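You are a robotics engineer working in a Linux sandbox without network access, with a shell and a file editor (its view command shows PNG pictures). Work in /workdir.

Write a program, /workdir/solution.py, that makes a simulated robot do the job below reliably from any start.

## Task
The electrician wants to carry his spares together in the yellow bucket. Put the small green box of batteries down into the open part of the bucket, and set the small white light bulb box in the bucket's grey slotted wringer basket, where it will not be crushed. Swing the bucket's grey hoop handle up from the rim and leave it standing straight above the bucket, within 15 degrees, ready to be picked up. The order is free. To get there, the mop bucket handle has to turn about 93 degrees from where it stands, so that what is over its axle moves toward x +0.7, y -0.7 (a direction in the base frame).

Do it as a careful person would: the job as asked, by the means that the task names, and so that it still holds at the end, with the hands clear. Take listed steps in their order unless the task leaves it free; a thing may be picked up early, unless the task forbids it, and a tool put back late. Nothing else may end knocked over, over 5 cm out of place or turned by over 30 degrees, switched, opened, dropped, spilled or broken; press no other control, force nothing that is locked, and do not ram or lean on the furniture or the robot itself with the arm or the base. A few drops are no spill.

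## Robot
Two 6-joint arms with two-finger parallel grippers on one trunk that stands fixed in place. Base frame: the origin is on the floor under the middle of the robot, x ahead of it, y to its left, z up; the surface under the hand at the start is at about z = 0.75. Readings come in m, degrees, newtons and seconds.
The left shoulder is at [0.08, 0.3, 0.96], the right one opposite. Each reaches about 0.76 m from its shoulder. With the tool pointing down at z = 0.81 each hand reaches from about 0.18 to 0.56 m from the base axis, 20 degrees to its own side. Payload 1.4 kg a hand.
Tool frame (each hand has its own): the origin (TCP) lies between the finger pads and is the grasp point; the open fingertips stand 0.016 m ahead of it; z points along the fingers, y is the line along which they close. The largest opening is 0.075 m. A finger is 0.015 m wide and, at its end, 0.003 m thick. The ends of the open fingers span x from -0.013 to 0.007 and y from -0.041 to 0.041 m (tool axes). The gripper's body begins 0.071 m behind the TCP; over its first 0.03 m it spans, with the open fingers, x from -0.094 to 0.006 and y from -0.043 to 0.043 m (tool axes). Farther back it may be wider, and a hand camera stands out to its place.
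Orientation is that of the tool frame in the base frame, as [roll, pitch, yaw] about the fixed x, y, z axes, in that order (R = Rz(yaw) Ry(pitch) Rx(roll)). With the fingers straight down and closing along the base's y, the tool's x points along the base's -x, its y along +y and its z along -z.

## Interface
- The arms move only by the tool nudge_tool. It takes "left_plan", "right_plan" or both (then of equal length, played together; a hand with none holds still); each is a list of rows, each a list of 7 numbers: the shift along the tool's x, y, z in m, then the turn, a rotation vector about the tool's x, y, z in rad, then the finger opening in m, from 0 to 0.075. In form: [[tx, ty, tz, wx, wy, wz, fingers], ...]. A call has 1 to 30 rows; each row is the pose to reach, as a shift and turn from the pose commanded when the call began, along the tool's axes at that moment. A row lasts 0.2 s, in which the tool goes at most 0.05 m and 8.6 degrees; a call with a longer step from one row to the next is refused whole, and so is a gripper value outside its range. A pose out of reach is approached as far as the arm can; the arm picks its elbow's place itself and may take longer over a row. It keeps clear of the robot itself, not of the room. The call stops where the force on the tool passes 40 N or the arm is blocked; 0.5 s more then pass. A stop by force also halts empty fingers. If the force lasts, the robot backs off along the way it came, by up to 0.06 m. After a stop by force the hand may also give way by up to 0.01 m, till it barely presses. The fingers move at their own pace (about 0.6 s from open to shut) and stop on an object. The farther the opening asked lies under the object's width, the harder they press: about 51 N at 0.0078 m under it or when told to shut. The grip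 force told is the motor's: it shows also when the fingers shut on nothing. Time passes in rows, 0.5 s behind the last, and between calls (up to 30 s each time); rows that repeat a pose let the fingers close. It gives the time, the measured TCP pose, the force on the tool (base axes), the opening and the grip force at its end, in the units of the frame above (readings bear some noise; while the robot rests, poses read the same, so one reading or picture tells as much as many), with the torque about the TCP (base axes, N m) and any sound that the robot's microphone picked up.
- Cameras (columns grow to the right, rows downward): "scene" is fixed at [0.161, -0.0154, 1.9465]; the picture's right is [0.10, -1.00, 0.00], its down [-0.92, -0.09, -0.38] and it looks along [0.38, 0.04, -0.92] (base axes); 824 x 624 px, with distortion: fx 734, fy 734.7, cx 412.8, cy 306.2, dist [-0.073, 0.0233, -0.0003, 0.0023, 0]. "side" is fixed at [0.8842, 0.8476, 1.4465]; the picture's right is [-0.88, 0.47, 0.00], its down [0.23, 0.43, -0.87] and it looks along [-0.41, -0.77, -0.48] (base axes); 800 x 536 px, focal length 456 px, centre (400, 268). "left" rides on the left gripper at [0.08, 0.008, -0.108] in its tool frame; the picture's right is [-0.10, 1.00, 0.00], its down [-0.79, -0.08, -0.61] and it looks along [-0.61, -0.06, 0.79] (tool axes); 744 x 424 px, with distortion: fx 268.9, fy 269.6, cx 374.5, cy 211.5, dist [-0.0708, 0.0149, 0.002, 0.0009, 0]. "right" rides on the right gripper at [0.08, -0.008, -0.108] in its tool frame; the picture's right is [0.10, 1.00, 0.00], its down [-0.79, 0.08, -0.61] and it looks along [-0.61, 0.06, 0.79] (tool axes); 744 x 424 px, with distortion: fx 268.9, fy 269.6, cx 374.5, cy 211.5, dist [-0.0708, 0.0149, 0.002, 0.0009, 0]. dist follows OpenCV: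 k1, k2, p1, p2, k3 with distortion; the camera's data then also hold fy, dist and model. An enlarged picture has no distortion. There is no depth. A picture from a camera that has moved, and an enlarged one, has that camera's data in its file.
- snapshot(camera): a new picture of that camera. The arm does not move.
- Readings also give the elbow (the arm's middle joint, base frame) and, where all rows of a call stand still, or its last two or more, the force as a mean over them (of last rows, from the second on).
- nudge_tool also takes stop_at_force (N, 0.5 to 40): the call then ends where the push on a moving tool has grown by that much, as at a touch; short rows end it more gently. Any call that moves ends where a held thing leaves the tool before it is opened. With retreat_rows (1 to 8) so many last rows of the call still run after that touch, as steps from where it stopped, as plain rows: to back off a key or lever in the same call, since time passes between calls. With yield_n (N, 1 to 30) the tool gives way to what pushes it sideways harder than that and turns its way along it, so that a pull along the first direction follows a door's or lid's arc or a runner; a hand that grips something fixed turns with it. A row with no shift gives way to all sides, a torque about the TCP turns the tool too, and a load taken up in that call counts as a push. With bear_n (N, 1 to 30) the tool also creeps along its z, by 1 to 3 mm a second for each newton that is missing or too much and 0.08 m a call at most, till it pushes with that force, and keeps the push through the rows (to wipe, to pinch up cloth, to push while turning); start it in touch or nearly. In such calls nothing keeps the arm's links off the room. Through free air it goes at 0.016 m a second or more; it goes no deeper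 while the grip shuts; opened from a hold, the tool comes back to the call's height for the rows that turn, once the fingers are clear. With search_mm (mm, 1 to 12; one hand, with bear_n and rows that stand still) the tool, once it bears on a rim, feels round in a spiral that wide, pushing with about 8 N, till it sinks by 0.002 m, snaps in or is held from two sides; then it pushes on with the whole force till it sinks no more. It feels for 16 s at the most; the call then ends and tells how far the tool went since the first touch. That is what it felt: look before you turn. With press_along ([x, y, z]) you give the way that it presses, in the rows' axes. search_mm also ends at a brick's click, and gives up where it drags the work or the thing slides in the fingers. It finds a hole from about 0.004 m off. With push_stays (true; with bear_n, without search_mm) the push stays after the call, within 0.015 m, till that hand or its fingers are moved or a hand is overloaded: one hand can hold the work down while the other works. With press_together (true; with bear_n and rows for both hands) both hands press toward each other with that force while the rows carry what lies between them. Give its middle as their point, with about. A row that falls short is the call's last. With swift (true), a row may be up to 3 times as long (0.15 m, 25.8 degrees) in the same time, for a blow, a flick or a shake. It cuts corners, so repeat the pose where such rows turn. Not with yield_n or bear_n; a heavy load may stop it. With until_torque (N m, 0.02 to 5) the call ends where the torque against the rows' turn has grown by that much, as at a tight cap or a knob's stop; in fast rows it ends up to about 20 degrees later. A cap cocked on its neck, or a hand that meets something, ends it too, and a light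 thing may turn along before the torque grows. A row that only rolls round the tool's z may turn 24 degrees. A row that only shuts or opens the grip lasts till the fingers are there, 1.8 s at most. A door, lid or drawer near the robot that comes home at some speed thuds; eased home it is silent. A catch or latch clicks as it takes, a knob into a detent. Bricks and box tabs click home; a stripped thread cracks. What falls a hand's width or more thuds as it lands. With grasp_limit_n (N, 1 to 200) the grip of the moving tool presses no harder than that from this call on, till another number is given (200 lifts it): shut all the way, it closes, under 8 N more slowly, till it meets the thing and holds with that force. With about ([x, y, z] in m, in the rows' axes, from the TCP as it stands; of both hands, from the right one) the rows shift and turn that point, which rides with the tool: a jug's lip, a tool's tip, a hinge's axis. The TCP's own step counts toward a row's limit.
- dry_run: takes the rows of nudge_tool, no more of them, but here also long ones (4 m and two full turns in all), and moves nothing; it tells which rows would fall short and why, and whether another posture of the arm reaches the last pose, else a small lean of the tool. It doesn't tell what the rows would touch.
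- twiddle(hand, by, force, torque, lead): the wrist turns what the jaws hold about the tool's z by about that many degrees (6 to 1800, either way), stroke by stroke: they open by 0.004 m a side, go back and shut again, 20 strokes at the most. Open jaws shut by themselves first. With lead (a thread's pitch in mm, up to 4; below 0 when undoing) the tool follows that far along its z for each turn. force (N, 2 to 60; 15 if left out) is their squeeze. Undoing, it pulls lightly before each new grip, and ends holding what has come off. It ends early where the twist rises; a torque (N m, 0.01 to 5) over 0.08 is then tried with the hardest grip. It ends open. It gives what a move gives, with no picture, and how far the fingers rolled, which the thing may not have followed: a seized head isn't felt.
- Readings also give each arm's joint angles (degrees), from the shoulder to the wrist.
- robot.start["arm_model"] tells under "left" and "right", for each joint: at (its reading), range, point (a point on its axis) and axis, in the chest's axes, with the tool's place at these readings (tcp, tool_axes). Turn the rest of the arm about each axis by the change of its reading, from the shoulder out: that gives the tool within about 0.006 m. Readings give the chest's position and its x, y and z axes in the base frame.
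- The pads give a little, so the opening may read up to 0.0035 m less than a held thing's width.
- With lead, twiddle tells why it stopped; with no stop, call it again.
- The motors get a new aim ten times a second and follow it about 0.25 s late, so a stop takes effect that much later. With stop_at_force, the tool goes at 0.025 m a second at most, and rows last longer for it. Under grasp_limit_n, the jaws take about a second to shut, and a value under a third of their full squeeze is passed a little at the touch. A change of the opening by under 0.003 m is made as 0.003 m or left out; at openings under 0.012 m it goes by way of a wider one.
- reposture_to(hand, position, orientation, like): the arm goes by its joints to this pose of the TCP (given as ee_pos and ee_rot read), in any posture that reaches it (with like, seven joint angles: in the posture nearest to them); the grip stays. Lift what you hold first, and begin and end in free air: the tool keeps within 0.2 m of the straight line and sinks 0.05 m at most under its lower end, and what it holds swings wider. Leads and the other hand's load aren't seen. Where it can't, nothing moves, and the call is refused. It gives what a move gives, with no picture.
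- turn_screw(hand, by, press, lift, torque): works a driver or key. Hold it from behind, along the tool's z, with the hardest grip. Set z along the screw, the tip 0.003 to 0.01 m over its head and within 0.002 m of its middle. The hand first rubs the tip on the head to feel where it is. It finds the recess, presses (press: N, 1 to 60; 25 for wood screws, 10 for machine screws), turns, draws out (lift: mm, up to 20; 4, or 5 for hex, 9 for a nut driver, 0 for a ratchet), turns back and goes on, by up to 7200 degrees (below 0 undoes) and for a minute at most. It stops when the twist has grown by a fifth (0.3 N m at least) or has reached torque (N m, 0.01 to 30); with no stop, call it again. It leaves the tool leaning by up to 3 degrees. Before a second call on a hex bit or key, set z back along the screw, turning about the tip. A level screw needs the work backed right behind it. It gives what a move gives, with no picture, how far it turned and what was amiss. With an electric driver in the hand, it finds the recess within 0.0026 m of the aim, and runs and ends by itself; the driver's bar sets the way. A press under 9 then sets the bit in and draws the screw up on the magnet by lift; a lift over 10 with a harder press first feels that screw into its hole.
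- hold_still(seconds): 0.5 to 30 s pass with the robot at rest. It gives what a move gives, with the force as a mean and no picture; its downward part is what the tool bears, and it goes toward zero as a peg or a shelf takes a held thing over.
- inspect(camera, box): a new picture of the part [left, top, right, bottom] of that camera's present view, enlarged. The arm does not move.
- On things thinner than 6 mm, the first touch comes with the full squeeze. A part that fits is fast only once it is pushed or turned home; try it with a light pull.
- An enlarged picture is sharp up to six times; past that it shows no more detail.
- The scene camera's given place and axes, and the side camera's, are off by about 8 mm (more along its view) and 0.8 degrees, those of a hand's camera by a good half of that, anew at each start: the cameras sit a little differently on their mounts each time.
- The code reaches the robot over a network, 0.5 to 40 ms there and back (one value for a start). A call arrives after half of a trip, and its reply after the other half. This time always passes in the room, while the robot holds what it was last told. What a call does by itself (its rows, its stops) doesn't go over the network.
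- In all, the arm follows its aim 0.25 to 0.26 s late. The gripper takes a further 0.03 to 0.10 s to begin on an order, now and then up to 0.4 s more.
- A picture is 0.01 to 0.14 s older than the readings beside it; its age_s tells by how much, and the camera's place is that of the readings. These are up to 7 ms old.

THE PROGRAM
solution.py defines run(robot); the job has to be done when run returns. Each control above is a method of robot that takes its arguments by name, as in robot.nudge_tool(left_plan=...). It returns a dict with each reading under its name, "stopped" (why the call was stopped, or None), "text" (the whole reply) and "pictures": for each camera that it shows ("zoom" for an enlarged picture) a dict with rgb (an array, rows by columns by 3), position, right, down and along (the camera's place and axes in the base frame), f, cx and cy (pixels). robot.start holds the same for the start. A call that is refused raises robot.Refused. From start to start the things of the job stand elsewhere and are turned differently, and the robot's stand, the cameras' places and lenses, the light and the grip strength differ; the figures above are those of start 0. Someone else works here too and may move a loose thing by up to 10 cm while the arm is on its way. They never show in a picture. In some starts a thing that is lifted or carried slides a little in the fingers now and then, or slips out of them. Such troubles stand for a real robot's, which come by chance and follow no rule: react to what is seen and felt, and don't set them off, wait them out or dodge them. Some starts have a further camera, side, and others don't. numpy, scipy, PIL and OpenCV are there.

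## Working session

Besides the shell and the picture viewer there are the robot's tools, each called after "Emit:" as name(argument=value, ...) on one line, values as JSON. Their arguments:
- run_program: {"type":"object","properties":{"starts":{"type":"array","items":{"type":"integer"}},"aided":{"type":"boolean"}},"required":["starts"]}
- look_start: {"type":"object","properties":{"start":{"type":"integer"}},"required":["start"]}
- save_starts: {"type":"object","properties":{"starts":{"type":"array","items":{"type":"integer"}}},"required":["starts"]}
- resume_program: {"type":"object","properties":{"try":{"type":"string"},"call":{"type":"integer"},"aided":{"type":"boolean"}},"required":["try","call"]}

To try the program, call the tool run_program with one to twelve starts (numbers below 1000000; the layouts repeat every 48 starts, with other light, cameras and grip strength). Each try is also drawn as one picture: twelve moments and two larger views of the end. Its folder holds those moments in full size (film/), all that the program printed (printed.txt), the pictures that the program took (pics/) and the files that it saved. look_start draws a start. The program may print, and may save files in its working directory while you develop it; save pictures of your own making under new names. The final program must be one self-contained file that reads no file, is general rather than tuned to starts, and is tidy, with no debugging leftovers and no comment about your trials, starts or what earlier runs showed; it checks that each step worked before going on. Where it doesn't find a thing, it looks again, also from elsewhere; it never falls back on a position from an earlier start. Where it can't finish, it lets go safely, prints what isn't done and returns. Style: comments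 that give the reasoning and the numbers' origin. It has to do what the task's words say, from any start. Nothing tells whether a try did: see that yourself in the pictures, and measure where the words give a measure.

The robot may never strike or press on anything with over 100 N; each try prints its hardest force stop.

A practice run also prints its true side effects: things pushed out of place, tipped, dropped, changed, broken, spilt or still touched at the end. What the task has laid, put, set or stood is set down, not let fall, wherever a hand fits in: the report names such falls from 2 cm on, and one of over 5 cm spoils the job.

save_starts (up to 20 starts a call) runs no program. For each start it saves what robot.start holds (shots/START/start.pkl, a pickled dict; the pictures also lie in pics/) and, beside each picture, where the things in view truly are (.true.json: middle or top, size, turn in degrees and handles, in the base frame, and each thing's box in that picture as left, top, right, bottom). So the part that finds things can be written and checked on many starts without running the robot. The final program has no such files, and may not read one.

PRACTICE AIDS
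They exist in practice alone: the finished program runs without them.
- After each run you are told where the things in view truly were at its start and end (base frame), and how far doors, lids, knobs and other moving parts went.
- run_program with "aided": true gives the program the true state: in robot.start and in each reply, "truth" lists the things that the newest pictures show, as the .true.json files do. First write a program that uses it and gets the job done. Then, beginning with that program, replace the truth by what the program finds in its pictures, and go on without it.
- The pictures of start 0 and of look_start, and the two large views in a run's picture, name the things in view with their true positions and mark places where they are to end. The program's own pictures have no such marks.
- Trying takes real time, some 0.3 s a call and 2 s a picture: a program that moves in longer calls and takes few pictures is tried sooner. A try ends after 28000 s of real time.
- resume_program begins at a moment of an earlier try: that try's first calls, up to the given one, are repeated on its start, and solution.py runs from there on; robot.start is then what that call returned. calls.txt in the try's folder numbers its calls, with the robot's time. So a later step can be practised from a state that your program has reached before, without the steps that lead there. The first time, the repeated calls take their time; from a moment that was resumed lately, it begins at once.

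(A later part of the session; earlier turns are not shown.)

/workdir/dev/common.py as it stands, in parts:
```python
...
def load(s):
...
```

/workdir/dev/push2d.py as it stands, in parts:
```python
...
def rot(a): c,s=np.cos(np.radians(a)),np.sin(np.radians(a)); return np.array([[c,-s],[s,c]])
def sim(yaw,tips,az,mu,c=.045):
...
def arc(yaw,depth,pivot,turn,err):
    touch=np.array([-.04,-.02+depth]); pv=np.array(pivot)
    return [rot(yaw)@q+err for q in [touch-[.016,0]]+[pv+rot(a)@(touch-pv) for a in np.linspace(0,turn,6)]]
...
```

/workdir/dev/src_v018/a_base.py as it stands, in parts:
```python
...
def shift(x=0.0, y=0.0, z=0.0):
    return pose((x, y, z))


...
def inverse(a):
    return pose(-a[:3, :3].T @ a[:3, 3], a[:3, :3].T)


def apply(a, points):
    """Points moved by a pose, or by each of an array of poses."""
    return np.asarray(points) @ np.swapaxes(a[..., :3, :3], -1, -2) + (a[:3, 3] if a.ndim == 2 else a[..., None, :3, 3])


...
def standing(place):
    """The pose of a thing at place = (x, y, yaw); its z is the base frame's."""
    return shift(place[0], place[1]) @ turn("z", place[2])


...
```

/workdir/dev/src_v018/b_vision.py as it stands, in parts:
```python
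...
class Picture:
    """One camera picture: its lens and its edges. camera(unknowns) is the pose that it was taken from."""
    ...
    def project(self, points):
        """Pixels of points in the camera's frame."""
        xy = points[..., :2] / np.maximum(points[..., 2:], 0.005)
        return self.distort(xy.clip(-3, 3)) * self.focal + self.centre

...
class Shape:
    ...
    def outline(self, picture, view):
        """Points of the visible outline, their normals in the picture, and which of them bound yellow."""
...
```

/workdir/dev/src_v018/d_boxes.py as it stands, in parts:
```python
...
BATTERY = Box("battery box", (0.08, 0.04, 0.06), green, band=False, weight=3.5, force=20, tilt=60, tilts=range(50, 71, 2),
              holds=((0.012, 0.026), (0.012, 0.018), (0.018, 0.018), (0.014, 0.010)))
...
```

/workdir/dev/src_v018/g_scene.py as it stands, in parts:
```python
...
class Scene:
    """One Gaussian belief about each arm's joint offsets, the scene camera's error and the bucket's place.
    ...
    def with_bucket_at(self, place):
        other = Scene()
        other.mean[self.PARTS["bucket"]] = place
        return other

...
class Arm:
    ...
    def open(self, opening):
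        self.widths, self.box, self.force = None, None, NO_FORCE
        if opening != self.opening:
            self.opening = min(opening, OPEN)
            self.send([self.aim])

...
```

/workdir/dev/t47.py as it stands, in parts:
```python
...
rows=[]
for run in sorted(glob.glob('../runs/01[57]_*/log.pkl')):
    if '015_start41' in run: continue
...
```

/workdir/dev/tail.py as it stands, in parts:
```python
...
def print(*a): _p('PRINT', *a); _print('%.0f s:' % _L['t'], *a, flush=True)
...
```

View /tmp/pads.png

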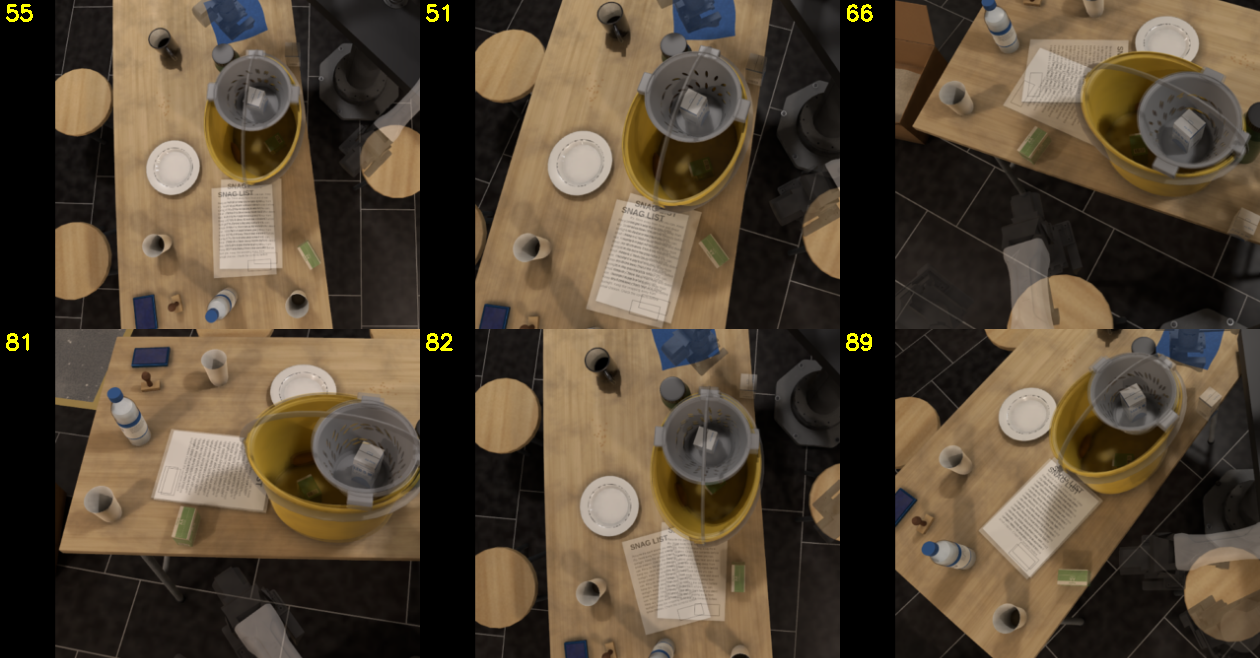

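```bash
cd /workdir/runs; for s in 55 76 58 81 86 66 70 89 51 74 82; do echo "== $s"; grep -E "close_up|in_hand|  lift R|  twist R|  push R|grip \((20|12)" 018_start$s/trace.txt | awk '/close_up/{last=$0} /(lift|twist|push) R/{ if (last !~ /0.80?[0-9]*\] yaw.*true \(\[[0-9., -]*0\.8\]/) {print last; print; p=2} } /in_hand/{ if(p>0){print; p--} }' | sed -E 's/believed \[[^]]*\] like [0-9.]+//; s/ up \[[^]]*\]//' | cut -c8-175; done
```

```text
== 55
#47      close_up [0.7897 0.4075 0.7819] yaw 77.9 like 0.64  true ([0.784, 0.415, 0.78], -102.0, 0)
#48      push R 0.738 askew 70 tool [0.7312 0.3222 0.8124] az 28 tilt 75
#57      close_up [0.8017 0.4477 0.781 ] yaw 64.9 like 0.70  true ([0.795, 0.452, 0.78], -115.0, 0)
#59      twist R 0.756 askew 54 tool [0.7831 0.4306 0.807 ] az 20 tilt 68
#86      close_up [0.804  0.4292 0.7807] yaw 11.6 like 0.80  true ([0.797, 0.432, 0.78], -167.0, 0)
#87      lift R 0.755 askew 2 tool [0.7785 0.4239 0.8007] az 12 tilt 64
#92     in_hand step [-0.  0.  0.  0.  0.  0.] like 0.41 true ([0.547, 0.142, 1.122], 176.0, 43)
#94     in_hand step [-0.  0.  0.  0.  0.  0.] like 0.34 true ([0.534, 0.148, 1.07], 178.0, 48)
== 76
#63      close_up [0.7753 0.338  0.7815] yaw 80.5 like 0.75  true ([0.766, 0.35, 0.78], -99.0, 0)
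#65      twist R 0.716 askew 77 tool [0.762  0.3165 0.8075] az 36 tilt 66
#92      close_up [0.7898 0.3311 0.7807] yaw 19.5 like 0.78  true ([0.779, 0.343, 0.78], -159.0, 0)
#93      lift R 0.730 askew 17 tool [0.7634 0.3219 0.7847] az 16 tilt 60
#98     in_hand step [ 0.  0. -0.  0.  0.  0.] like 0.45 true ([0.534, 0.103, 1.126], 176.0, 39)
#101    in_hand step [ 0.  0. -0.  0.  0.  0.] like 0.38 true ([0.523, 0.098, 1.07], 177.0, 44)
== 58
#21      close_up [ 0.3204 -0.1505  0.801 ] yaw 45.2 like 0.82  true ([0.314, -0.151, 0.8], 45.0, 0)
#22      lift R 0.300 askew 15 tool [ 0.3155 -0.1554  0.833 ] az 42 tilt 36
#27     in_hand step [ 0.0019 -0.0001  0.0033 -0.0006  0.0472 -0.0062] like 0.68 true ([0.537, -0.066, 1.105], 26.0, 10)
#30     in_hand step [-0.0001  0.      0.0001 -0.0014  0.001  -0.0027] like 0.65 true ([0.542, -0.063, 1.071], 26.0, 6)
#46      close_up [0.8043 0.3958 0.7825] yaw 98.5 like 0.64  true ([0.792, 0.392, 0.78], -81.0, 0)
#47      push R 0.750 askew -89 tool [0.7412 0.4539 0.8177] az 3 tilt 70
#56      close_up [0.8043 0.3458 0.7833] yaw 125.0 like 0.68  true ([0.796, 0.344, 0.78], -55.0, 0)
#57      twist R 0.746 askew -59 tool [0.7822 0.3633 0.8093] az -16 tilt 68
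#85      close_up [0.7967 0.3417 0.7814] yaw -9.3 like 0.76  true ([0.786, 0.339, 0.78], -12.0, 0)
#86      lift R 0.738 askew -13 tool [0.769  0.346  0.7854] az -6 tilt 60
#91     in_hand step [ 0. -0. -0.  0.  0.  0.] like 0.42 true ([0.528, 0.098, 1.131], -8.0, 41)
#94     in_hand step [ 0. -0. -0.  0.  0.  0.] like 0.36 true ([0.519, 0.095, 1.07], -7.0, 47)
== 81
#68      close_up [0.7636 0.2787 0.7766] yaw 139.6 like 0.72  true ([0.765, 0.267, 0.78], -43.0, 0)
#69      lift R 0.704 askew -39 tool [0.7421 0.2964 0.7806] az -34 tilt 58
#74     in_hand step [-0.  0.  0.  0.  0.  0.] like 0.33 true ([0.584, 0.15, 1.134], -1.0, 37)
#76     in_hand step [-0.  0.  0.  0.  0.  0.] like 0.29 true ([0.571, 0.142, 1.066], 1.0, 43)
== 86
#58      close_up [0.8098 0.3626 0.784 ] yaw 137.3 like 0.73  true ([0.795, 0.36, 0.78], -44.0, 0)
#60      twist R 0.752 askew -47 tool [0.7832 0.3793 0.81  ] az -13 tilt 68
#98      close_up [0.7961 0.3564 0.7801] yaw -10.8 like 0.79  true ([0.78, 0.352, 0.78], -12.0, 0)
#100     lift R 0.738 askew -15 tool [0.7687 0.3609 0.7841] az -2 tilt 58
#105    in_hand step [-0.  0.  0.  0.  0.  0.] like 0.35 true ([0.534, 0.108, 1.126], -15.0, 49)
#107    in_hand step [-0.  0.  0.  0.  0.  0.] like 0.36 true ([0.515, 0.097, 1.057], -15.0, 58)
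== 66
#63      close_up [0.7559 0.2871 0.7787] yaw 130.6 like 0.73  true ([0.758, 0.288, 0.78], -49.0, 0)
#64      lift R 0.696 askew -48 tool [0.7371 0.3068 0.7827] az -34 tilt 58
#69     in_hand step [-0. -0.  0.  0.  0.  0.] like 0.43 true ([0.575, 0.151, 1.13], -3.0, 40)
#72     in_hand step [-0. -0.  0.  0.  0.  0.] like 0.37 true ([0.567, 0.144, 1.068], -2.0, 45)
== 70
#21      close_up [ 0.2848 -0.1819  0.7981] yaw 46.4 like 0.84  true ([0.278, -0.186, 0.8], 45.0, 0)
#22      lift R 0.254 askew 19 tool [ 0.28   -0.187   0.8301] az 49 tilt 36
#27     in_hand step [-0.001  -0.0001 -0.002   0.0145  0.0098 -0.0018] like 0.59 true ([0.498, -0.101, 1.11], 21.0, 6)
#29     in_hand step [-0.      0.0005  0.0001  0.0099  0.0019 -0.0024] like 0.68 true ([0.521, -0.09, 1.06], 22.0, 7)
#72      close_up [0.7111 0.3389 0.775 ] yaw 125.1 like 0.77  true ([0.721, 0.327, 0.78], -52.0, 0)
#75      lift R 0.652 askew -58 tool [0.6945 0.3611 0.779 ] az -46 tilt 56
#80     in_hand step [-0.  0. -0.  0.  0.  0.] like 0.42 true ([0.52, 0.067, 1.13], -11.0, 38)
#83     in_hand step [-0.  0. -0.  0.  0.  0.] like 0.36 true ([0.513, 0.067, 1.068], -9.0, 42)
== 89
#21      close_up [ 0.284  -0.182   0.7998] yaw 46.1 like 0.82  true ([0.278, -0.186, 0.8], 45.0, 0)
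#22      lift R 0.253 askew 18 tool [ 0.2792 -0.187   0.8318] az 49 tilt 36
#27     in_hand step [ 0.0013  0.0003  0.0016 -0.      0.0366  0.0032] like 0.61 true ([0.498, -0.104, 1.106], 24.0, 4)
#29     in_hand step [ 0.0045 -0.      0.0044  0.0001  0.0306  0.003 ] like 0.65 true ([0.515, -0.095, 1.057], 24.0, 3)
#79      close_up [0.6868 0.3251 0.7776] yaw -0.6 like 0.79  true ([0.681, 0.32, 0.78], -3.0, 0)
#80      lift R 0.627 askew -3 tool [0.6588 0.3252 0.7816] az 2 tilt 58
#85     in_hand step [-0. -0.  0.  0.  0.  0.] like 0.37 true ([0.51, 0.055, 1.122], -16.0, 41)
#88     in_hand step [-0. -0.  0.  0.  0.  0.] like 0.33 true ([0.501, 0.054, 1.08], -15.0, 44)
== 51
#49      close_up [0.7084 0.3098 0.7807] yaw 96.9 like 0.71  true ([0.71, 0.305, 0.78], -83.0, 0)
#50      twist R 0.648 askew -84 tool [0.7011 0.3318 0.7847] az -50 tilt 60
#81      close_up [0.7205 0.3242 0.7814] yaw 4.8 like 0.79  true ([0.721, 0.316, 0.78], 1.0, 0)
#82      lift R 0.661 askew 3 tool [0.6926 0.3219 0.7854] az 5 tilt 60
#87     in_hand step [-0. -0.  0.  0.  0.  0.] like 0.43 true ([0.555, 0.141, 1.136], -3.0, 39)
#90     in_hand step [-0. -0.  0.  0.  0.  0.] like 0.40 true ([0.548, 0.136, 1.071], -1.0, 44)
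== 74
#45      close_up [0.6986 0.3122 0.7785] yaw 92.8 like 0.65  true ([0.689, 0.325, 0.78], -86.0, 0)
#48      twist R 0.639 askew -88 tool [0.6923 0.3333 0.7825] az -51 tilt 58
#110     close_up [0.7152 0.3249 0.7781] yaw -3.0 like 0.76  true ([0.705, 0.33, 0.78], -3.0, 0)
#111     lift R 0.656 askew -5 tool [0.6873 0.3262 0.7821] az -0 tilt 58
#116    in_hand step [ 0.  0. -0.  0.  0.  0.] like 0.35 true ([0.509, 0.057, 1.131], -15.0, 40)
#119    in_hand step [ 0.  0. -0.  0.  0.  0.] like 0.31 true ([0.499, 0.051, 1.075], -13.0, 45)
== 82
#21      close_up [ 0.377  -0.1513  0.7998] yaw 45.6 like 0.83  true ([0.384, -0.151, 0.8], 45.0, 0)
#22      lift R 0.350 askew 20 tool [ 0.3721 -0.1563  0.8318] az 43 tilt 36
#27     in_hand step [-0.0005 -0.0009 -0.0003 -0.0017  0.0023 -0.0034] like 0.51 true ([0.602, -0.07, 1.1], 25.0, 19)
#30     in_hand step [-0.0008  0.0003  0.0006 -0.0152  0.0031 -0.0144] like 0.60 true ([0.61, -0.065, 1.074], 26.0, 17)
#46      close_up [0.7788 0.2757 0.7804] yaw 47.6 like 0.69  true ([0.792, 0.272, 0.78], -132.0, 0)
#48      twist R 0.719 askew 50 tool [0.7594 0.2588 0.7924] az 24 tilt 62
#77      close_up [0.7853 0.2737 0.7797] yaw 8.3 like 0.62  true ([0.794, 0.268, 0.78], -171.0, 0)
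#78      lift R 0.726 askew 10 tool [0.7578 0.2704 0.7837] az -1 tilt 58
#83     in_hand step [-0.  0.  0.  0.  0.  0.] like 0.48 true ([0.578, 0.145, 1.128], -178.0, 38)
#86     in_hand step [-0.  0.  0.  0.  0.  0.] like 0.47 true ([0.565, 0.145, 1.077], -176.0, 41)
```

```bash
cd /workdir/runs; ls 017_start11; grep -E "close_up|push R|twist R|lift R|measure_bucket|in_hand" 017_start11/printed.txt | sed -E 's/believed \[[^]]*\] like [0-9.]+//; s/ up \[[^]]*\]//' | cut -c1-200 | head -30; cat /workdir/dev/push2d.py | head -60
```

```text
calls.txt
film
film.png
log.pkl
pics
printed.txt
solution.py
trace.txt
import numpy as np
from itertools import product
def rot(a): c,s=np.cos(np.radians(a)),np.sin(np.radians(a)); return np.array([[c,-s],[s,c]])
def sim(yaw,tips,az,mu,c=.045):
    "box at 0 with its x (heading yaw, about -80) ahead; finger tip corner along tips, the edge running back from it along az; pushes toward -y"
    p=np.zeros(2); e=rot(az)[:,0]; nf=-rot(az)[:,1]
    path=np.vstack([np.linspace(a,b,int(np.linalg.norm(b-a)/.0004)+2)[1:] for a,b in zip(tips,tips[1:])]); last=tips[0]
    for t in path:
        v=t-last; last=t; R=rot(yaw); l=R.T@(t-p); con=None
        if abs(l[0])<.04 and abs(l[1])<.02:
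            if l[0]+.04<l[1]+.02: con=(t,R[:,0],l[0]+.04)
            else: con=(t,R[:,1],l[1]+.02)
        k=p+R@[-.04,-.02]; d=-(k-t)@nf
        if (k-t)@e<0 and 0<d<.002 and (con is None or d>con[2]): con=(k,nf,d)
        if con is None: continue
        r,n,pen=con[0]-p,con[1],con[2]; tg=np.array([-n[1],n[0]]); rp=np.array([-r[1],r[0]]); A=np.eye(2)+np.outer(rp,rp)/c**2
        vp=n*pen+tg*(v@tg); f=np.linalg.solve(A,vp)
        if abs(f@tg)>mu*(f@n): f=n+mu*np.sign(f@tg)*tg; f=f*pen/((A@f)@n)
        p=p+f; yaw+=np.degrees(rp@f/c**2)
    return p,yaw
def arc(yaw,depth,pivot,turn,err):
    touch=np.array([-.04,-.02+depth]); pv=np.array(pivot)
    return [rot(yaw)@q+err for q in [touch-[.016,0]]+[pv+rot(a)@(touch-pv) for a in np.linspace(0,turn,6)]]
if __name__=='__main__':
    for yaw,az in ((-102,9),(-87,1),(-80,-8),(-72,-12)):
        for mu in (.2,.5,.8,1.2):
            print(yaw,mu,' | '.join('%4.0f deg %4.0f %4.0f'%(y-yaw,*p*1e3) for p,y in (sim(yaw,arc(yaw,.016,(.039,.056),35,np.array([ex,0])),az,mu) for ex in (-.008,-.004,0,.004,.008))))
```

```bash
cd /workdir/dev; cat lib.py; ls ../runs/018_start86/pics | head -5; ls ../runs/018_start86/pics | tail -3; cat > inhand.py <<'E'
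from lib import *
import pickle,glob,json,sys
from PIL import Image
def load_pic(run,e,cam,k):
    f=sorted(glob.glob(f'{run}/pics/*_{cam}.png'))[k]
    d=dict(e['pics'][cam]); d['rgb']=np.array(Image.open(f).convert('RGB')); return d
def each(run,cam):
    L=pickle.load(open(run+'/log.pkl','rb')); files=sorted(glob.glob(f'{run}/pics/*_{cam}.png')); es=[e for e in L if cam in e['pics']]
    files=files[len(files)-len(es):]
    for e,f in zip(es,files):
        d=dict(e['pics'][cam]); d['rgb']=np.array(Image.open(f).convert('RGB')); yield e,d
if __name__=='__main__':
    tiles=[]
    for s in (55,76,58,81,86,82):
        for e,d in each(f'../runs/018_start{s}','left'):
            a=e['arms']['left']
            if a['box']:
                P=Picture(d); v=inverse(a['mount'])@a['load']; im=d['rgb'][...,::-1].copy(); im=cv2.resize(im,None,fx=2,fy=2)
                pts,n,_=BATTERY.outline(P,v)
                for u in P.project(apply(v,pts)): cv2.circle(im,(int(2*u[0]),int(2*u[1])),2,(0,0,255),-1)
                t=im[200:800,440:1040].copy(); cv2.putText(t,str(s),(5,25),0,0.8,(0,255,255),2); tiles.append(cv2.resize(t,(420,420))); break
    cv2.imwrite('/tmp/ih.png',np.vstack([np.hstack(tiles[:3]),np.hstack(tiles[3:])]))
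E
OMP_NUM_THREADS=1 python inhand.py
```

```text
import glob,pickle,time
import numpy as np
exec(''.join(open(f).read() for f in sorted(glob.glob('/workdir/dev/src/*.py'))))
from common import load,tile,save,gam
np.set_printoptions(suppress=True,linewidth=220,precision=4)
def tool(r,h): return pose(r[h+'_ee_pos'],Rotation.from_euler('xyz',r[h+'_ee_rot'],degrees=True).as_matrix())
def shot(run,tag):
    a,r=pickle.load(open(f'/workdir/runs/{run}/shot_{tag}.pkl','rb')); k,c=list(r['pictures'].items())[0]; return a,k,c,r
def overlay(pic,shape,view,box=None,scale=2,im=None):
    P,n,y=shape.outline(pic,view); uv=pic.project(apply(view,P)); off=offsets(pic,uv,n,y,4)
    if box is None: box=[0,0,pic.size[1],pic.size[0]]
    box=[max(0,int(b)) for b in box]
    if im is None: im=cv2.resize(gam(pic.colour.clip(0,255),.65)[box[1]:box[3],box[0]:box[2]],None,fx=scale,fy=scale,interpolation=cv2.INTER_CUBIC)
    for q,o in zip((uv-box[:2]+.5)*scale-.5,off):
        cv2.circle(im,(int(round(q[0])),int(round(q[1]))),2 if scale>=2 else 1,(0,255,0) if abs(o)<1.5 else (255,0,255) if o>50 else (255,0,0) if o>0 else (0,0,255),-1)
    return im
000_left.json
000_left.png
000_right.json
000_right.png
000_scene.json
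169_left.png
182_scene.json
182_scene.png
```

View /tmp/ih.png

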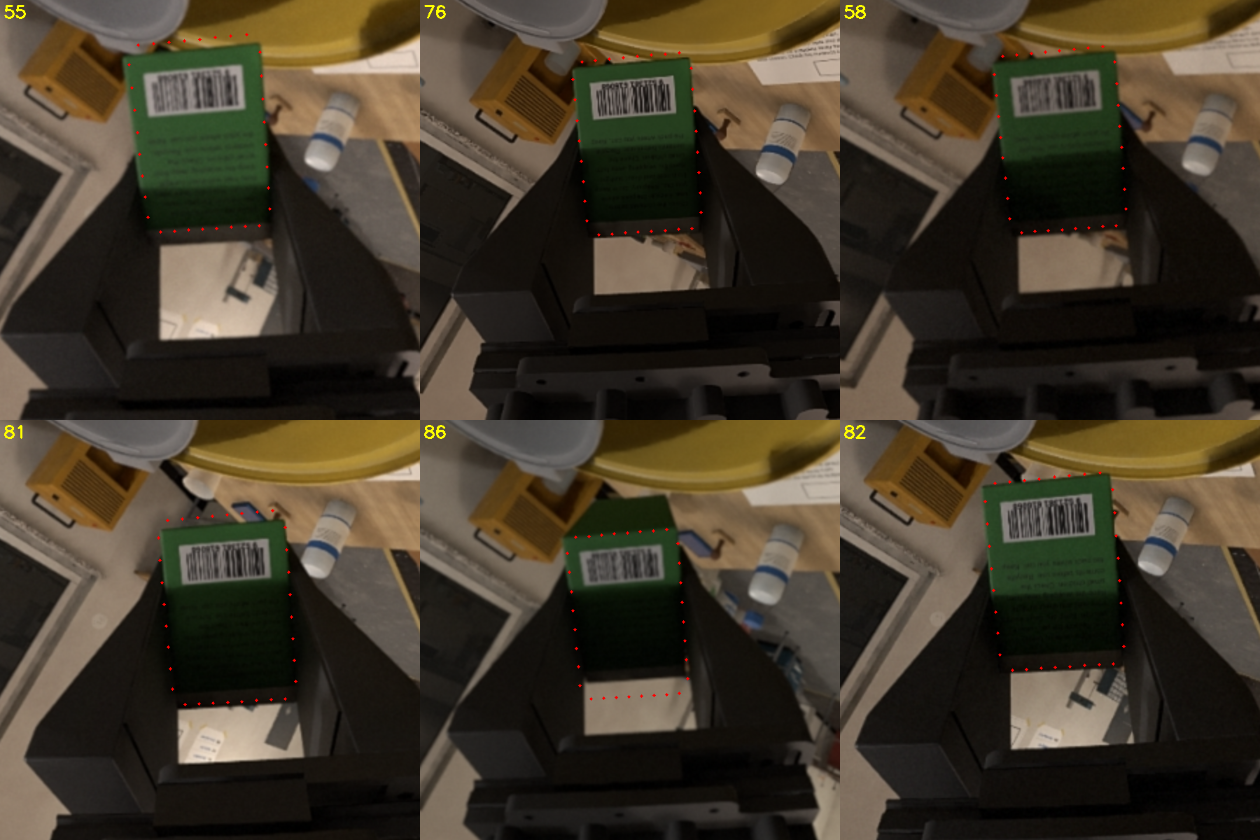

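```bash
cd /workdir/runs; for d in 016* 017*; do echo "== $d"; f=$d/trace.txt; [ -s $f ] || f=$d/printed.txt; grep -E "close_up|push R|twist R|lift R|follow.*f \[.*(1\.[0-9]|-1\.[0-9]) " $f | grep -B1 -A3 "push R" | sed -E 's/believed \[[^]]*\] like [0-9.]+//; s/ up \[[^]]*\]//; s/sag.*F/F/' | cut -c8-170; done; sed -n '/^def turning_push/,/first_feasible/p' 017_start11/solution.py; cat ../dev/exp3.py
```

```text
== 016_start10
== 017_start10
#16     close_up [0.8036 0.4027 0.7818] yaw 98.3 like 0.52  true ([0.792, 0.392, 0.78], -81.0, 0)
#17     push R 0.751 askew -90 tool [0.776  0.4633 0.788 ] az 1 tilt 75
#21      follow l err [-2.8 -7.7 -9.3] 1.8deg F [7.4, 2.2, -4.3] w 0.0000 f [-0.5 -1.7  0. ]
#26    close_up [0.8106 0.3778 0.7824] yaw 102.5 like 0.66  true ([0.796, 0.373, 0.78], -74.0, 0)
#28     close_up [0.7977 0.3787 0.7844] yaw 104.5 like 0.56  true ([0.796, 0.373, 0.78], -74.0, 0)
#29     push R 0.742 askew -82 tool [0.7657 0.4399 0.7919] az -8 tilt 70
#33      follow l err [-3.6 -6.7 -7.2] 1.6deg F [6.5, 3.0, -3.3] w 0.0000 f [-0.3 -1.7  0. ]
#38    close_up [0.81   0.3698 0.7819] yaw 110.4 like 0.65  true ([0.797, 0.364, 0.78], -69.0, 0)
#40     close_up [0.8092 0.3736 0.7809] yaw 110.1 like 0.55  true ([0.797, 0.364, 0.78], -69.0, 0)
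#41     push R 0.753 askew -76 tool [0.7718 0.4311 0.7896] az -1 tilt 65
#45      follow l err [ -3.8   0.  -10.2] 1.5deg F [6.2, 2.5, -3.6] w 0.0000 f [-0.1 -1.7  0. ]
#50    close_up [0.8166 0.3392 0.7831] yaw 137.3 like 0.70  true ([0.808, 0.334, 0.78], -44.0, 0)
#52     close_up [0.8157 0.3422 0.7849] yaw 137.3 like 0.72  true ([0.808, 0.334, 0.78], -44.0, 0)
== 017_start11
#22     close_up [0.8133 0.2823 0.7784] yaw 73.2 like 0.52  true ([0.795, 0.288, 0.78], 76.0, 0)
#23     push R 0.753 askew 75 tool [0.7987 0.3437 0.7858] az -1 tilt 70
#28      follow l err [-3.2 -4.8 -8.5] 1.7deg F [6.8, 1.5, -3.0] w 0.0000 f [-1.1 -1.3  0. ]
#33    close_up [0.8124 0.2785 0.7759] yaw 74.9 like 0.70  true ([0.795, 0.288, 0.78], 76.0, 0)
#35     close_up [0.8213 0.2852 0.7767] yaw 76.2 like 0.50  true ([0.795, 0.288, 0.78], 76.0, 0)
#36     push R 0.761 askew 77 tool [0.8034 0.3471 0.7828] az -1 tilt 75
#40      follow l err [-4.2 -5.9 -9. ] 1.4deg F [8.5, 0.9, -5.6] w 0.0000 f [-1.1 -1.4  0. ]
#45    close_up [0.8128 0.2781 0.7796] yaw 75.5 like 0.68  true ([0.795, 0.287, 0.78], 76.0, 0)
#47     close_up [0.8208 0.2843 0.7754] yaw 76.4 like 0.51  true ([0.795, 0.287, 0.78], 76.0, 0)
#48     push R 0.761 askew 78 tool [0.8028 0.3462 0.7816] az -1 tilt 75
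#54      follow l err [-3.6 -5.  -9.1] 1.5deg F [5.6, 0.9, -3.9] w 0.0000 f [-1.1 -1.4  0. ]
#59    close_up [0.8124 0.2753 0.7801] yaw 77.5 like 0.66  true ([0.795, 0.284, 0.78], 78.0, 0)
#61     close_up [0.8199 0.2817 0.7759] yaw 77.8 like 0.49  true ([0.795, 0.284, 0.78], 78.0, 0)
#62     push R 0.760 askew 79 tool [0.801  0.3439 0.7834] az -1 tilt 70
#68      follow l err [-4.1 -5.5 -8.7] 1.7deg F [6.5, 0.6, -2.7] w 0.0000 f [-1.  -1.4  0. ]
#73    close_up [0.8124 0.2723 0.7837] yaw 78.6 like 0.71  true ([0.794, 0.282, 0.78], 80.0, 0)
#75     close_up [0.8105 0.2758 0.7787] yaw 79.3 like 0.47  true ([0.794, 0.282, 0.78], 80.0, 0)
#76     push R 0.751 askew 81 tool [0.8022 0.338  0.7862] az -2 tilt 70
#82      follow l err [-4.6 -5.3 -8.4] 1.6deg F [1.8, 1.0, -1.4] w 0.0000 f [-1.  -1.4  0. ]
#87    close_up [0.816  0.2717 0.7804] yaw 75.3 like 0.66  true ([0.797, 0.281, 0.78], 76.0, 0)
#89     close_up [0.8173 0.2757 0.7773] yaw 76.9 like 0.52  true ([0.797, 0.281, 0.78], 76.0, 0)
#91     push R 0.758 askew 79 tool [0.7993 0.338  0.7848] az -2 tilt 70
#97      follow l err [-5.3 -5.1 -8.6] 1.7deg F [5.7, 1.7, -3.8] w 0.0000 f [-1.  -1.4  0. ]
#102   close_up [0.8088 0.2718 0.7671] yaw 76.1 like 0.66  true ([0.797, 0.281, 0.78], 76.0, 0)
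#104    close_up [0.8147 0.2748 0.7778] yaw 74.9 like 0.53  true ([0.797, 0.281, 0.78], 76.0, 0)
#106    push R 0.755 askew 77 tool [0.8042 0.3366 0.784 ] az -2 tilt 75
#110     follow l err [-4.1 -5.9 -8.4] 1.5deg F [6.2, 0.8, -4.6] w 0.0000 f [-1.1 -1.4  0. ]
#115   close_up [0.8161 0.271  0.7795] yaw 74.2 like 0.66  true ([0.798, 0.281, 0.78], 75.0, 0)
#117    close_up [0.8233 0.278  0.776 ] yaw 74.9 like 0.50  true ([0.798, 0.281, 0.78], 75.0, 0)
== 017_start20
#16     close_up [0.7703 0.4075 0.78  ] yaw 107.4 like 0.52  true ([0.767, 0.409, 0.78], -72.0, 0)
#19     push R 0.718 askew -81 tool [0.7369 0.4687 0.7887] az -12 tilt 65
#23      follow l err [-3.  -7.4 -7.4] 1.6deg F [7.2, 2.2, -2.9] w 0.0000 f [-0.2 -1.7  0. ]
#28    close_up [0.7804 0.3888 0.7813] yaw 112.0 like 0.66  true ([0.773, 0.393, 0.78], -66.0, 0)
#30     close_up [0.7781 0.3894 0.7792] yaw 113.5 like 0.68  true ([0.773, 0.393, 0.78], -66.0, 0)
== 017_start36
== 017_start4
== 017_start7
#17     close_up [0.7916 0.4212 0.7807] yaw 77.7 like 0.52  true ([0.784, 0.415, 0.78], -102.0, 0)
#19     push R 0.742 askew 68 tool [0.7834 0.4801 0.7868] az 9 tilt 75
#23      follow l err [-2.7 -6.1 -8.5] 1.7deg F [4.9, 1.6, -4.3] w 0.0000 f [-1.  -1.4  0. ]
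#28    close_up [0.7888 0.3964 0.7817] yaw 91.6 like 0.69  true ([0.78, 0.398, 0.78], -87.0, 0)
#30     close_up [0.7889 0.4027 0.7791] yaw 93.4 like 0.57  true ([0.78, 0.398, 0.78], -87.0, 0)
#31     push R 0.736 askew 85 tool [0.7669 0.4641 0.7878] az 1 tilt 65
#35      follow l err [-3.8 -6.7 -8.3] 2.0deg F [7.2, 1.9, -3.3] w 0.0000 f [-0.6 -1.6  0. ]
#40    close_up [0.7918 0.3795 0.7814] yaw 98.9 like 0.69  true ([0.781, 0.38, 0.78], -80.0, 0)
#42     close_up [0.7897 0.3831 0.7792] yaw 98.3 like 0.54  true ([0.781, 0.38, 0.78], -80.0, 0)
#43     push R 0.734 askew -88 tool [0.7636 0.4459 0.7866] az -8 tilt 70
#47      follow l err [-3.5 -6.7 -7.2] 1.7deg F [7.0, 2.6, -3.7] w 0.0000 f [-0.5 -1.7  0. ]
#52    close_up [0.7961 0.3587 0.7825] yaw 106.3 like 0.68  true ([0.786, 0.359, 0.78], -73.0, 0)
#54     close_up [0.7942 0.3631 0.779 ] yaw 107.4 like 0.58  true ([0.786, 0.359, 0.78], -73.0, 0)
#55     push R 0.737 askew -78 tool [0.7602 0.4236 0.7877] az -9 tilt 65
#59      follow l err [ -4.8  -0.4 -11.1] 1.4deg F [6.7, 3.3, -3.0] w 0.0000 f [-0.2 -1.7  0. ]
#64    close_up [0.805  0.3236 0.7789] yaw 133.6 like 0.72  true ([0.79, 0.326, 0.78], -45.0, 0)
#66     close_up [0.7977 0.3257 0.7804] yaw 134.8 like 0.70  true ([0.79, 0.326, 0.78], -45.0, 0)
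def turning_push(box, at, side, scene):
    """Tool poses for shut fingers that turn a crosswise box at pose at with its length toward the shoulder; or None.

    The fingertip pushes toward the bucket, where there is table for certain: on the box's end, 35 degrees off
    its normal. A box that stands on its four corners then turns about a point 0.068 m from its middle.
    """
    upright = np.abs(at[2, :3]).argmax()
    across, along = sorted({0, 1, 2} - {upright}, key=lambda k: box.size[k])
    radial = heading(at[:3, 3] - shoulder(side))
    sense = np.sign(wrap(radial - heading(scene.bucket[:3, 3] - shoulder(side))))
    askew = wrap(heading(at[:3, along]) - radial + 90 * sense, 180) - 90 * sense
    if abs(abs(askew) - 90) > 45:
        return None
    frame, pivot = standing((*at[:2, 3], radial + askew)), shift(0.039, 0.056 * sense)
    # The fingertip reaches 5 mm beyond this point, which makes up for an error in the box's place.
    touch = np.array([-box.size[along] / 2, -sense * (box.size[across] / 2 - 0.016), at[2, 3] + 0.002])
    turns = turn("z", sense * np.linspace(0, 35, 5))
    tips = [apply(frame, touch + [-0.016, 0, 0]), *apply(frame @ pivot @ turns @ inverse(pivot), touch[None])[:, 0]]
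    options = []
    # Rolled on its side, the hand can lie flat and reach far, and it pushes with the fingers' straight edge.
    for tilt, aside in product(range(40, 81, 5), (0, 7, 14, 21)):
        tools = [pointing(tip, radial - sense * aside, tilt, -90 * sense) @ shift(-0.006, 0, -0.016) for tip in tips]
        options.append((abs(tilt - 60) / 2 - aside, [drawn_back(tools[0], 0.03, 0.04), *tools]))
    return first_feasible(options, side, scene, 0.0)
def _cal(self):
    self.find_bucket(); arm = self.left
    for aside, roll in ((20, 0), (0, 0), (-22, -60)):
        view = view_of_bucket(arm.side, self.scene, aside, roll)
        if view is not None: arm.travel(view); self.confirm_bucket(arm)
    arm.park()
_letgo = Arm.let_go
def _lg(s, *a):
    s.robot.snapshot(camera='left'); _p('EXP before let go', _tb(BATTERY)); _letgo(s, *a)
Arm.let_go = _lg
def _run(robot):
    job = Job(robot); _cal(job)
    def step():
        job.line_up_battery(); job.pick(BATTERY, job.left); job.left.travel(shift(z=0.05) @ job.left.tool); job.left.look(); job.put_back(job.left)
    job.attempt('exp', step, 2)
    A = job.left; A.park()
    r = robot.snapshot(camera='scene'); _p('END', _tb(BATTERY))
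    A.aim = A.aim + [1, -1, 1, 2, -2, 2]
    A.travel(forward(PARKED + [10, 5, -10, 0, 0, 0], 1)); _p('EXP adrift', A.read - A.aim)
    T = forward(A.aim, 1)
    r = robot.reposture_to(hand='left', position=[float(v) for v in T[:3, 3]], orientation=[float(v) for v in Rotation.from_matrix(T[:3, :3]).as_euler('xyz', degrees=True)], like=[float(v) for v in np.insert(A.aim, 2, 0)])
    A.take(r); _p('EXP repostured', A.read - A.aim, r['text'][:400].replace('\n', ' | '))
    A.park(); _p('EXP after', A.read - A.aim)
    A.travel(forward(PARKED + [20, 15, -10, 0, 0, 0], 1)); _p('EXP after', A.read - A.aim)grep: 016_start10/printed.txt: No such file or directory
```

```bash
cd /workdir/dev; cat > push3.py <<'E'
from push2d import *
# observed pushes, mirrored so that all turn counter-clockwise: (planned turn, finger-to-face angle, turn, along, inward)
def local(yaw,sense,dx,dy):
    a=rot(yaw).T@np.array([dx,dy]); return a[0],-sense*a[1]
obs=[(42,25,10,*local(76,-1,8,22)),(31,36,12,*local(66,-1,13,25)),(25,46,8,*local(54,-1,22,19)),(35,40,13,*local(78,-1,11,37)),(45,6,26,*local(-81,1,4,-48))]
if __name__=='__main__':
  for o in obs: print(np.round(o))
  for c in (.04,.045,.055):
    for mu in (0.05,.2,.4,.8):
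        line=[]
        for turn,phi,t,al,inw in obs:
            best=None
            for ex in np.arange(-.012,.013,.002):
                p,y=sim(-90,arc(-90,.018,(.03,.06),turn,np.array([ex,0])),-phi,mu,c)
                r=(y+90,-p[1]*1e3,-p[0]*1e3); e=((r[0]-t)/2)**2+((r[1]-al)/4)**2+((r[2]-inw)/2)**2
                if best is None or e<best[0]: best=(e,ex,r)
            line.append('e%4.0f ex%3.0f %2.0f %2.0f %3.0f'%(best[0],best[1]*1e3,*best[2]))
        print(c,mu,' | '.join(line))
E
OMP_NUM_THREADS=1 python push3.py; cat > rmax.py <<'E'
from lib import *
sc=Scene().with_bucket_at((0.613,-0.059,45))
for a in (90,80,70,60,50,40,30,15,0):
    r=[]
    for f in (twist_of_box,grasp_of_box,turning_push):
        R=0.80
        while R>0.66 and f(BATTERY,standing((0.06+R,0.3,a))@shift(z=0.78),1,sc) is None: R-=0.004
        r.append(round(R,3))
    print(a,r)
E
OMP_NUM_THREADS=1 timeout 400 python rmax.py
```

```text
[42. 25. 10. 23. -2.]
[31. 36. 12. 28. -2.]
[25. 46.  8. 28. -7.]
[35. 40. 13. 38. -3.]
[45.  6. 26. 48.  4.]
0.04 0.05 e  70 ex 12 15 55  -2 | e   6 ex  6 14 37  -1 | e  11 ex  6  9 30  -0 | e   3 ex  8 15 43  -2 | e  23 ex  4 27 51  -6
0.04 0.2 e  94 ex 12 18 56   4 | e  16 ex  8 15 39   4 | e  30 ex  6 12 30   3 | e  17 ex  8 18 44   3 | e   7 ex  8 25 57   1
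0.04 0.4 e 148 ex 12 20 58  11 | e  50 ex  8 19 40   9 | e  69 ex  8 15 32   8 | e  58 ex 10 19 47  10 | e  14 ex  6 31 58   6
0.04 0.8 e 198 ex 10 24 59  14 | e  82 ex  6 23 40  11 | e 106 ex  6 19 32  11 | e  94 ex  8 23 47  13 | e  28 ex  6 31 61  10
0.045 0.05 e  66 ex 10 15 54  -2 | e   4 ex  2 14 36  -2 | e  11 ex  2 10 29  -1 | e   2 ex  6 14 43  -2 | e  14 ex  2 26 51  -4
0.045 0.2 e  90 ex 10 17 56   4 | e  14 ex  4 15 37   3 | e  28 ex  4 11 30   3 | e  15 ex  6 17 44   3 | e   6 ex  4 25 55   0
0.045 0.4 e 143 ex  8 22 57  10 | e  46 ex  4 19 39   9 | e  66 ex  4 15 31   8 | e  55 ex  6 20 45  10 | e  10 ex  2 30 56   6
0.045 0.8 e 195 ex  6 25 58  14 | e  82 ex  2 22 39  12 | e 107 ex  2 18 31  11 | e  95 ex  4 23 46  13 | e  27 ex  2 31 59  11
0.055 0.05 e  31 ex-12  3  7   0 | e   6 ex  2 11 36   0 | e  11 ex  2  7 30   0 | e   4 ex  4 12 42   0 | e  15 ex  2 20 55  -1
0.055 0.2 e  76 ex -2 21 49   2 | e  11 ex -2 14 36   3 | e  26 ex -4 11 28   3 | e  13 ex -2 17 41   3 | e   1 ex -4 25 52   3
0.055 0.4 e 128 ex -2 23 52   9 | e  35 ex-10 19 33   7 | e  59 ex-10 15 26   7 | e  49 ex -6 21 40   8 | e   5 ex -8 29 51   7
0.055 0.8 e 187 ex -4 26 53  14 | e  82 ex -8 21 36  13 | e 112 ex -6 17 29  13 | e  99 ex -4 22 43  14 | e  27 ex -8 30 54  13
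90 [0.68, 0.66, 0.76]
80 [0.708, 0.66, 0.768]
70 [0.728, 0.66, 0.776]
60 [0.744, 0.68, 0.784]
50 [0.752, 0.708, 0.788]
40 [0.76, 0.728, 0.66]
30 [0.76, 0.744, 0.66]
15 [0.764, 0.752, 0.66]
0 [0.768, 0.752, 0.66]
```

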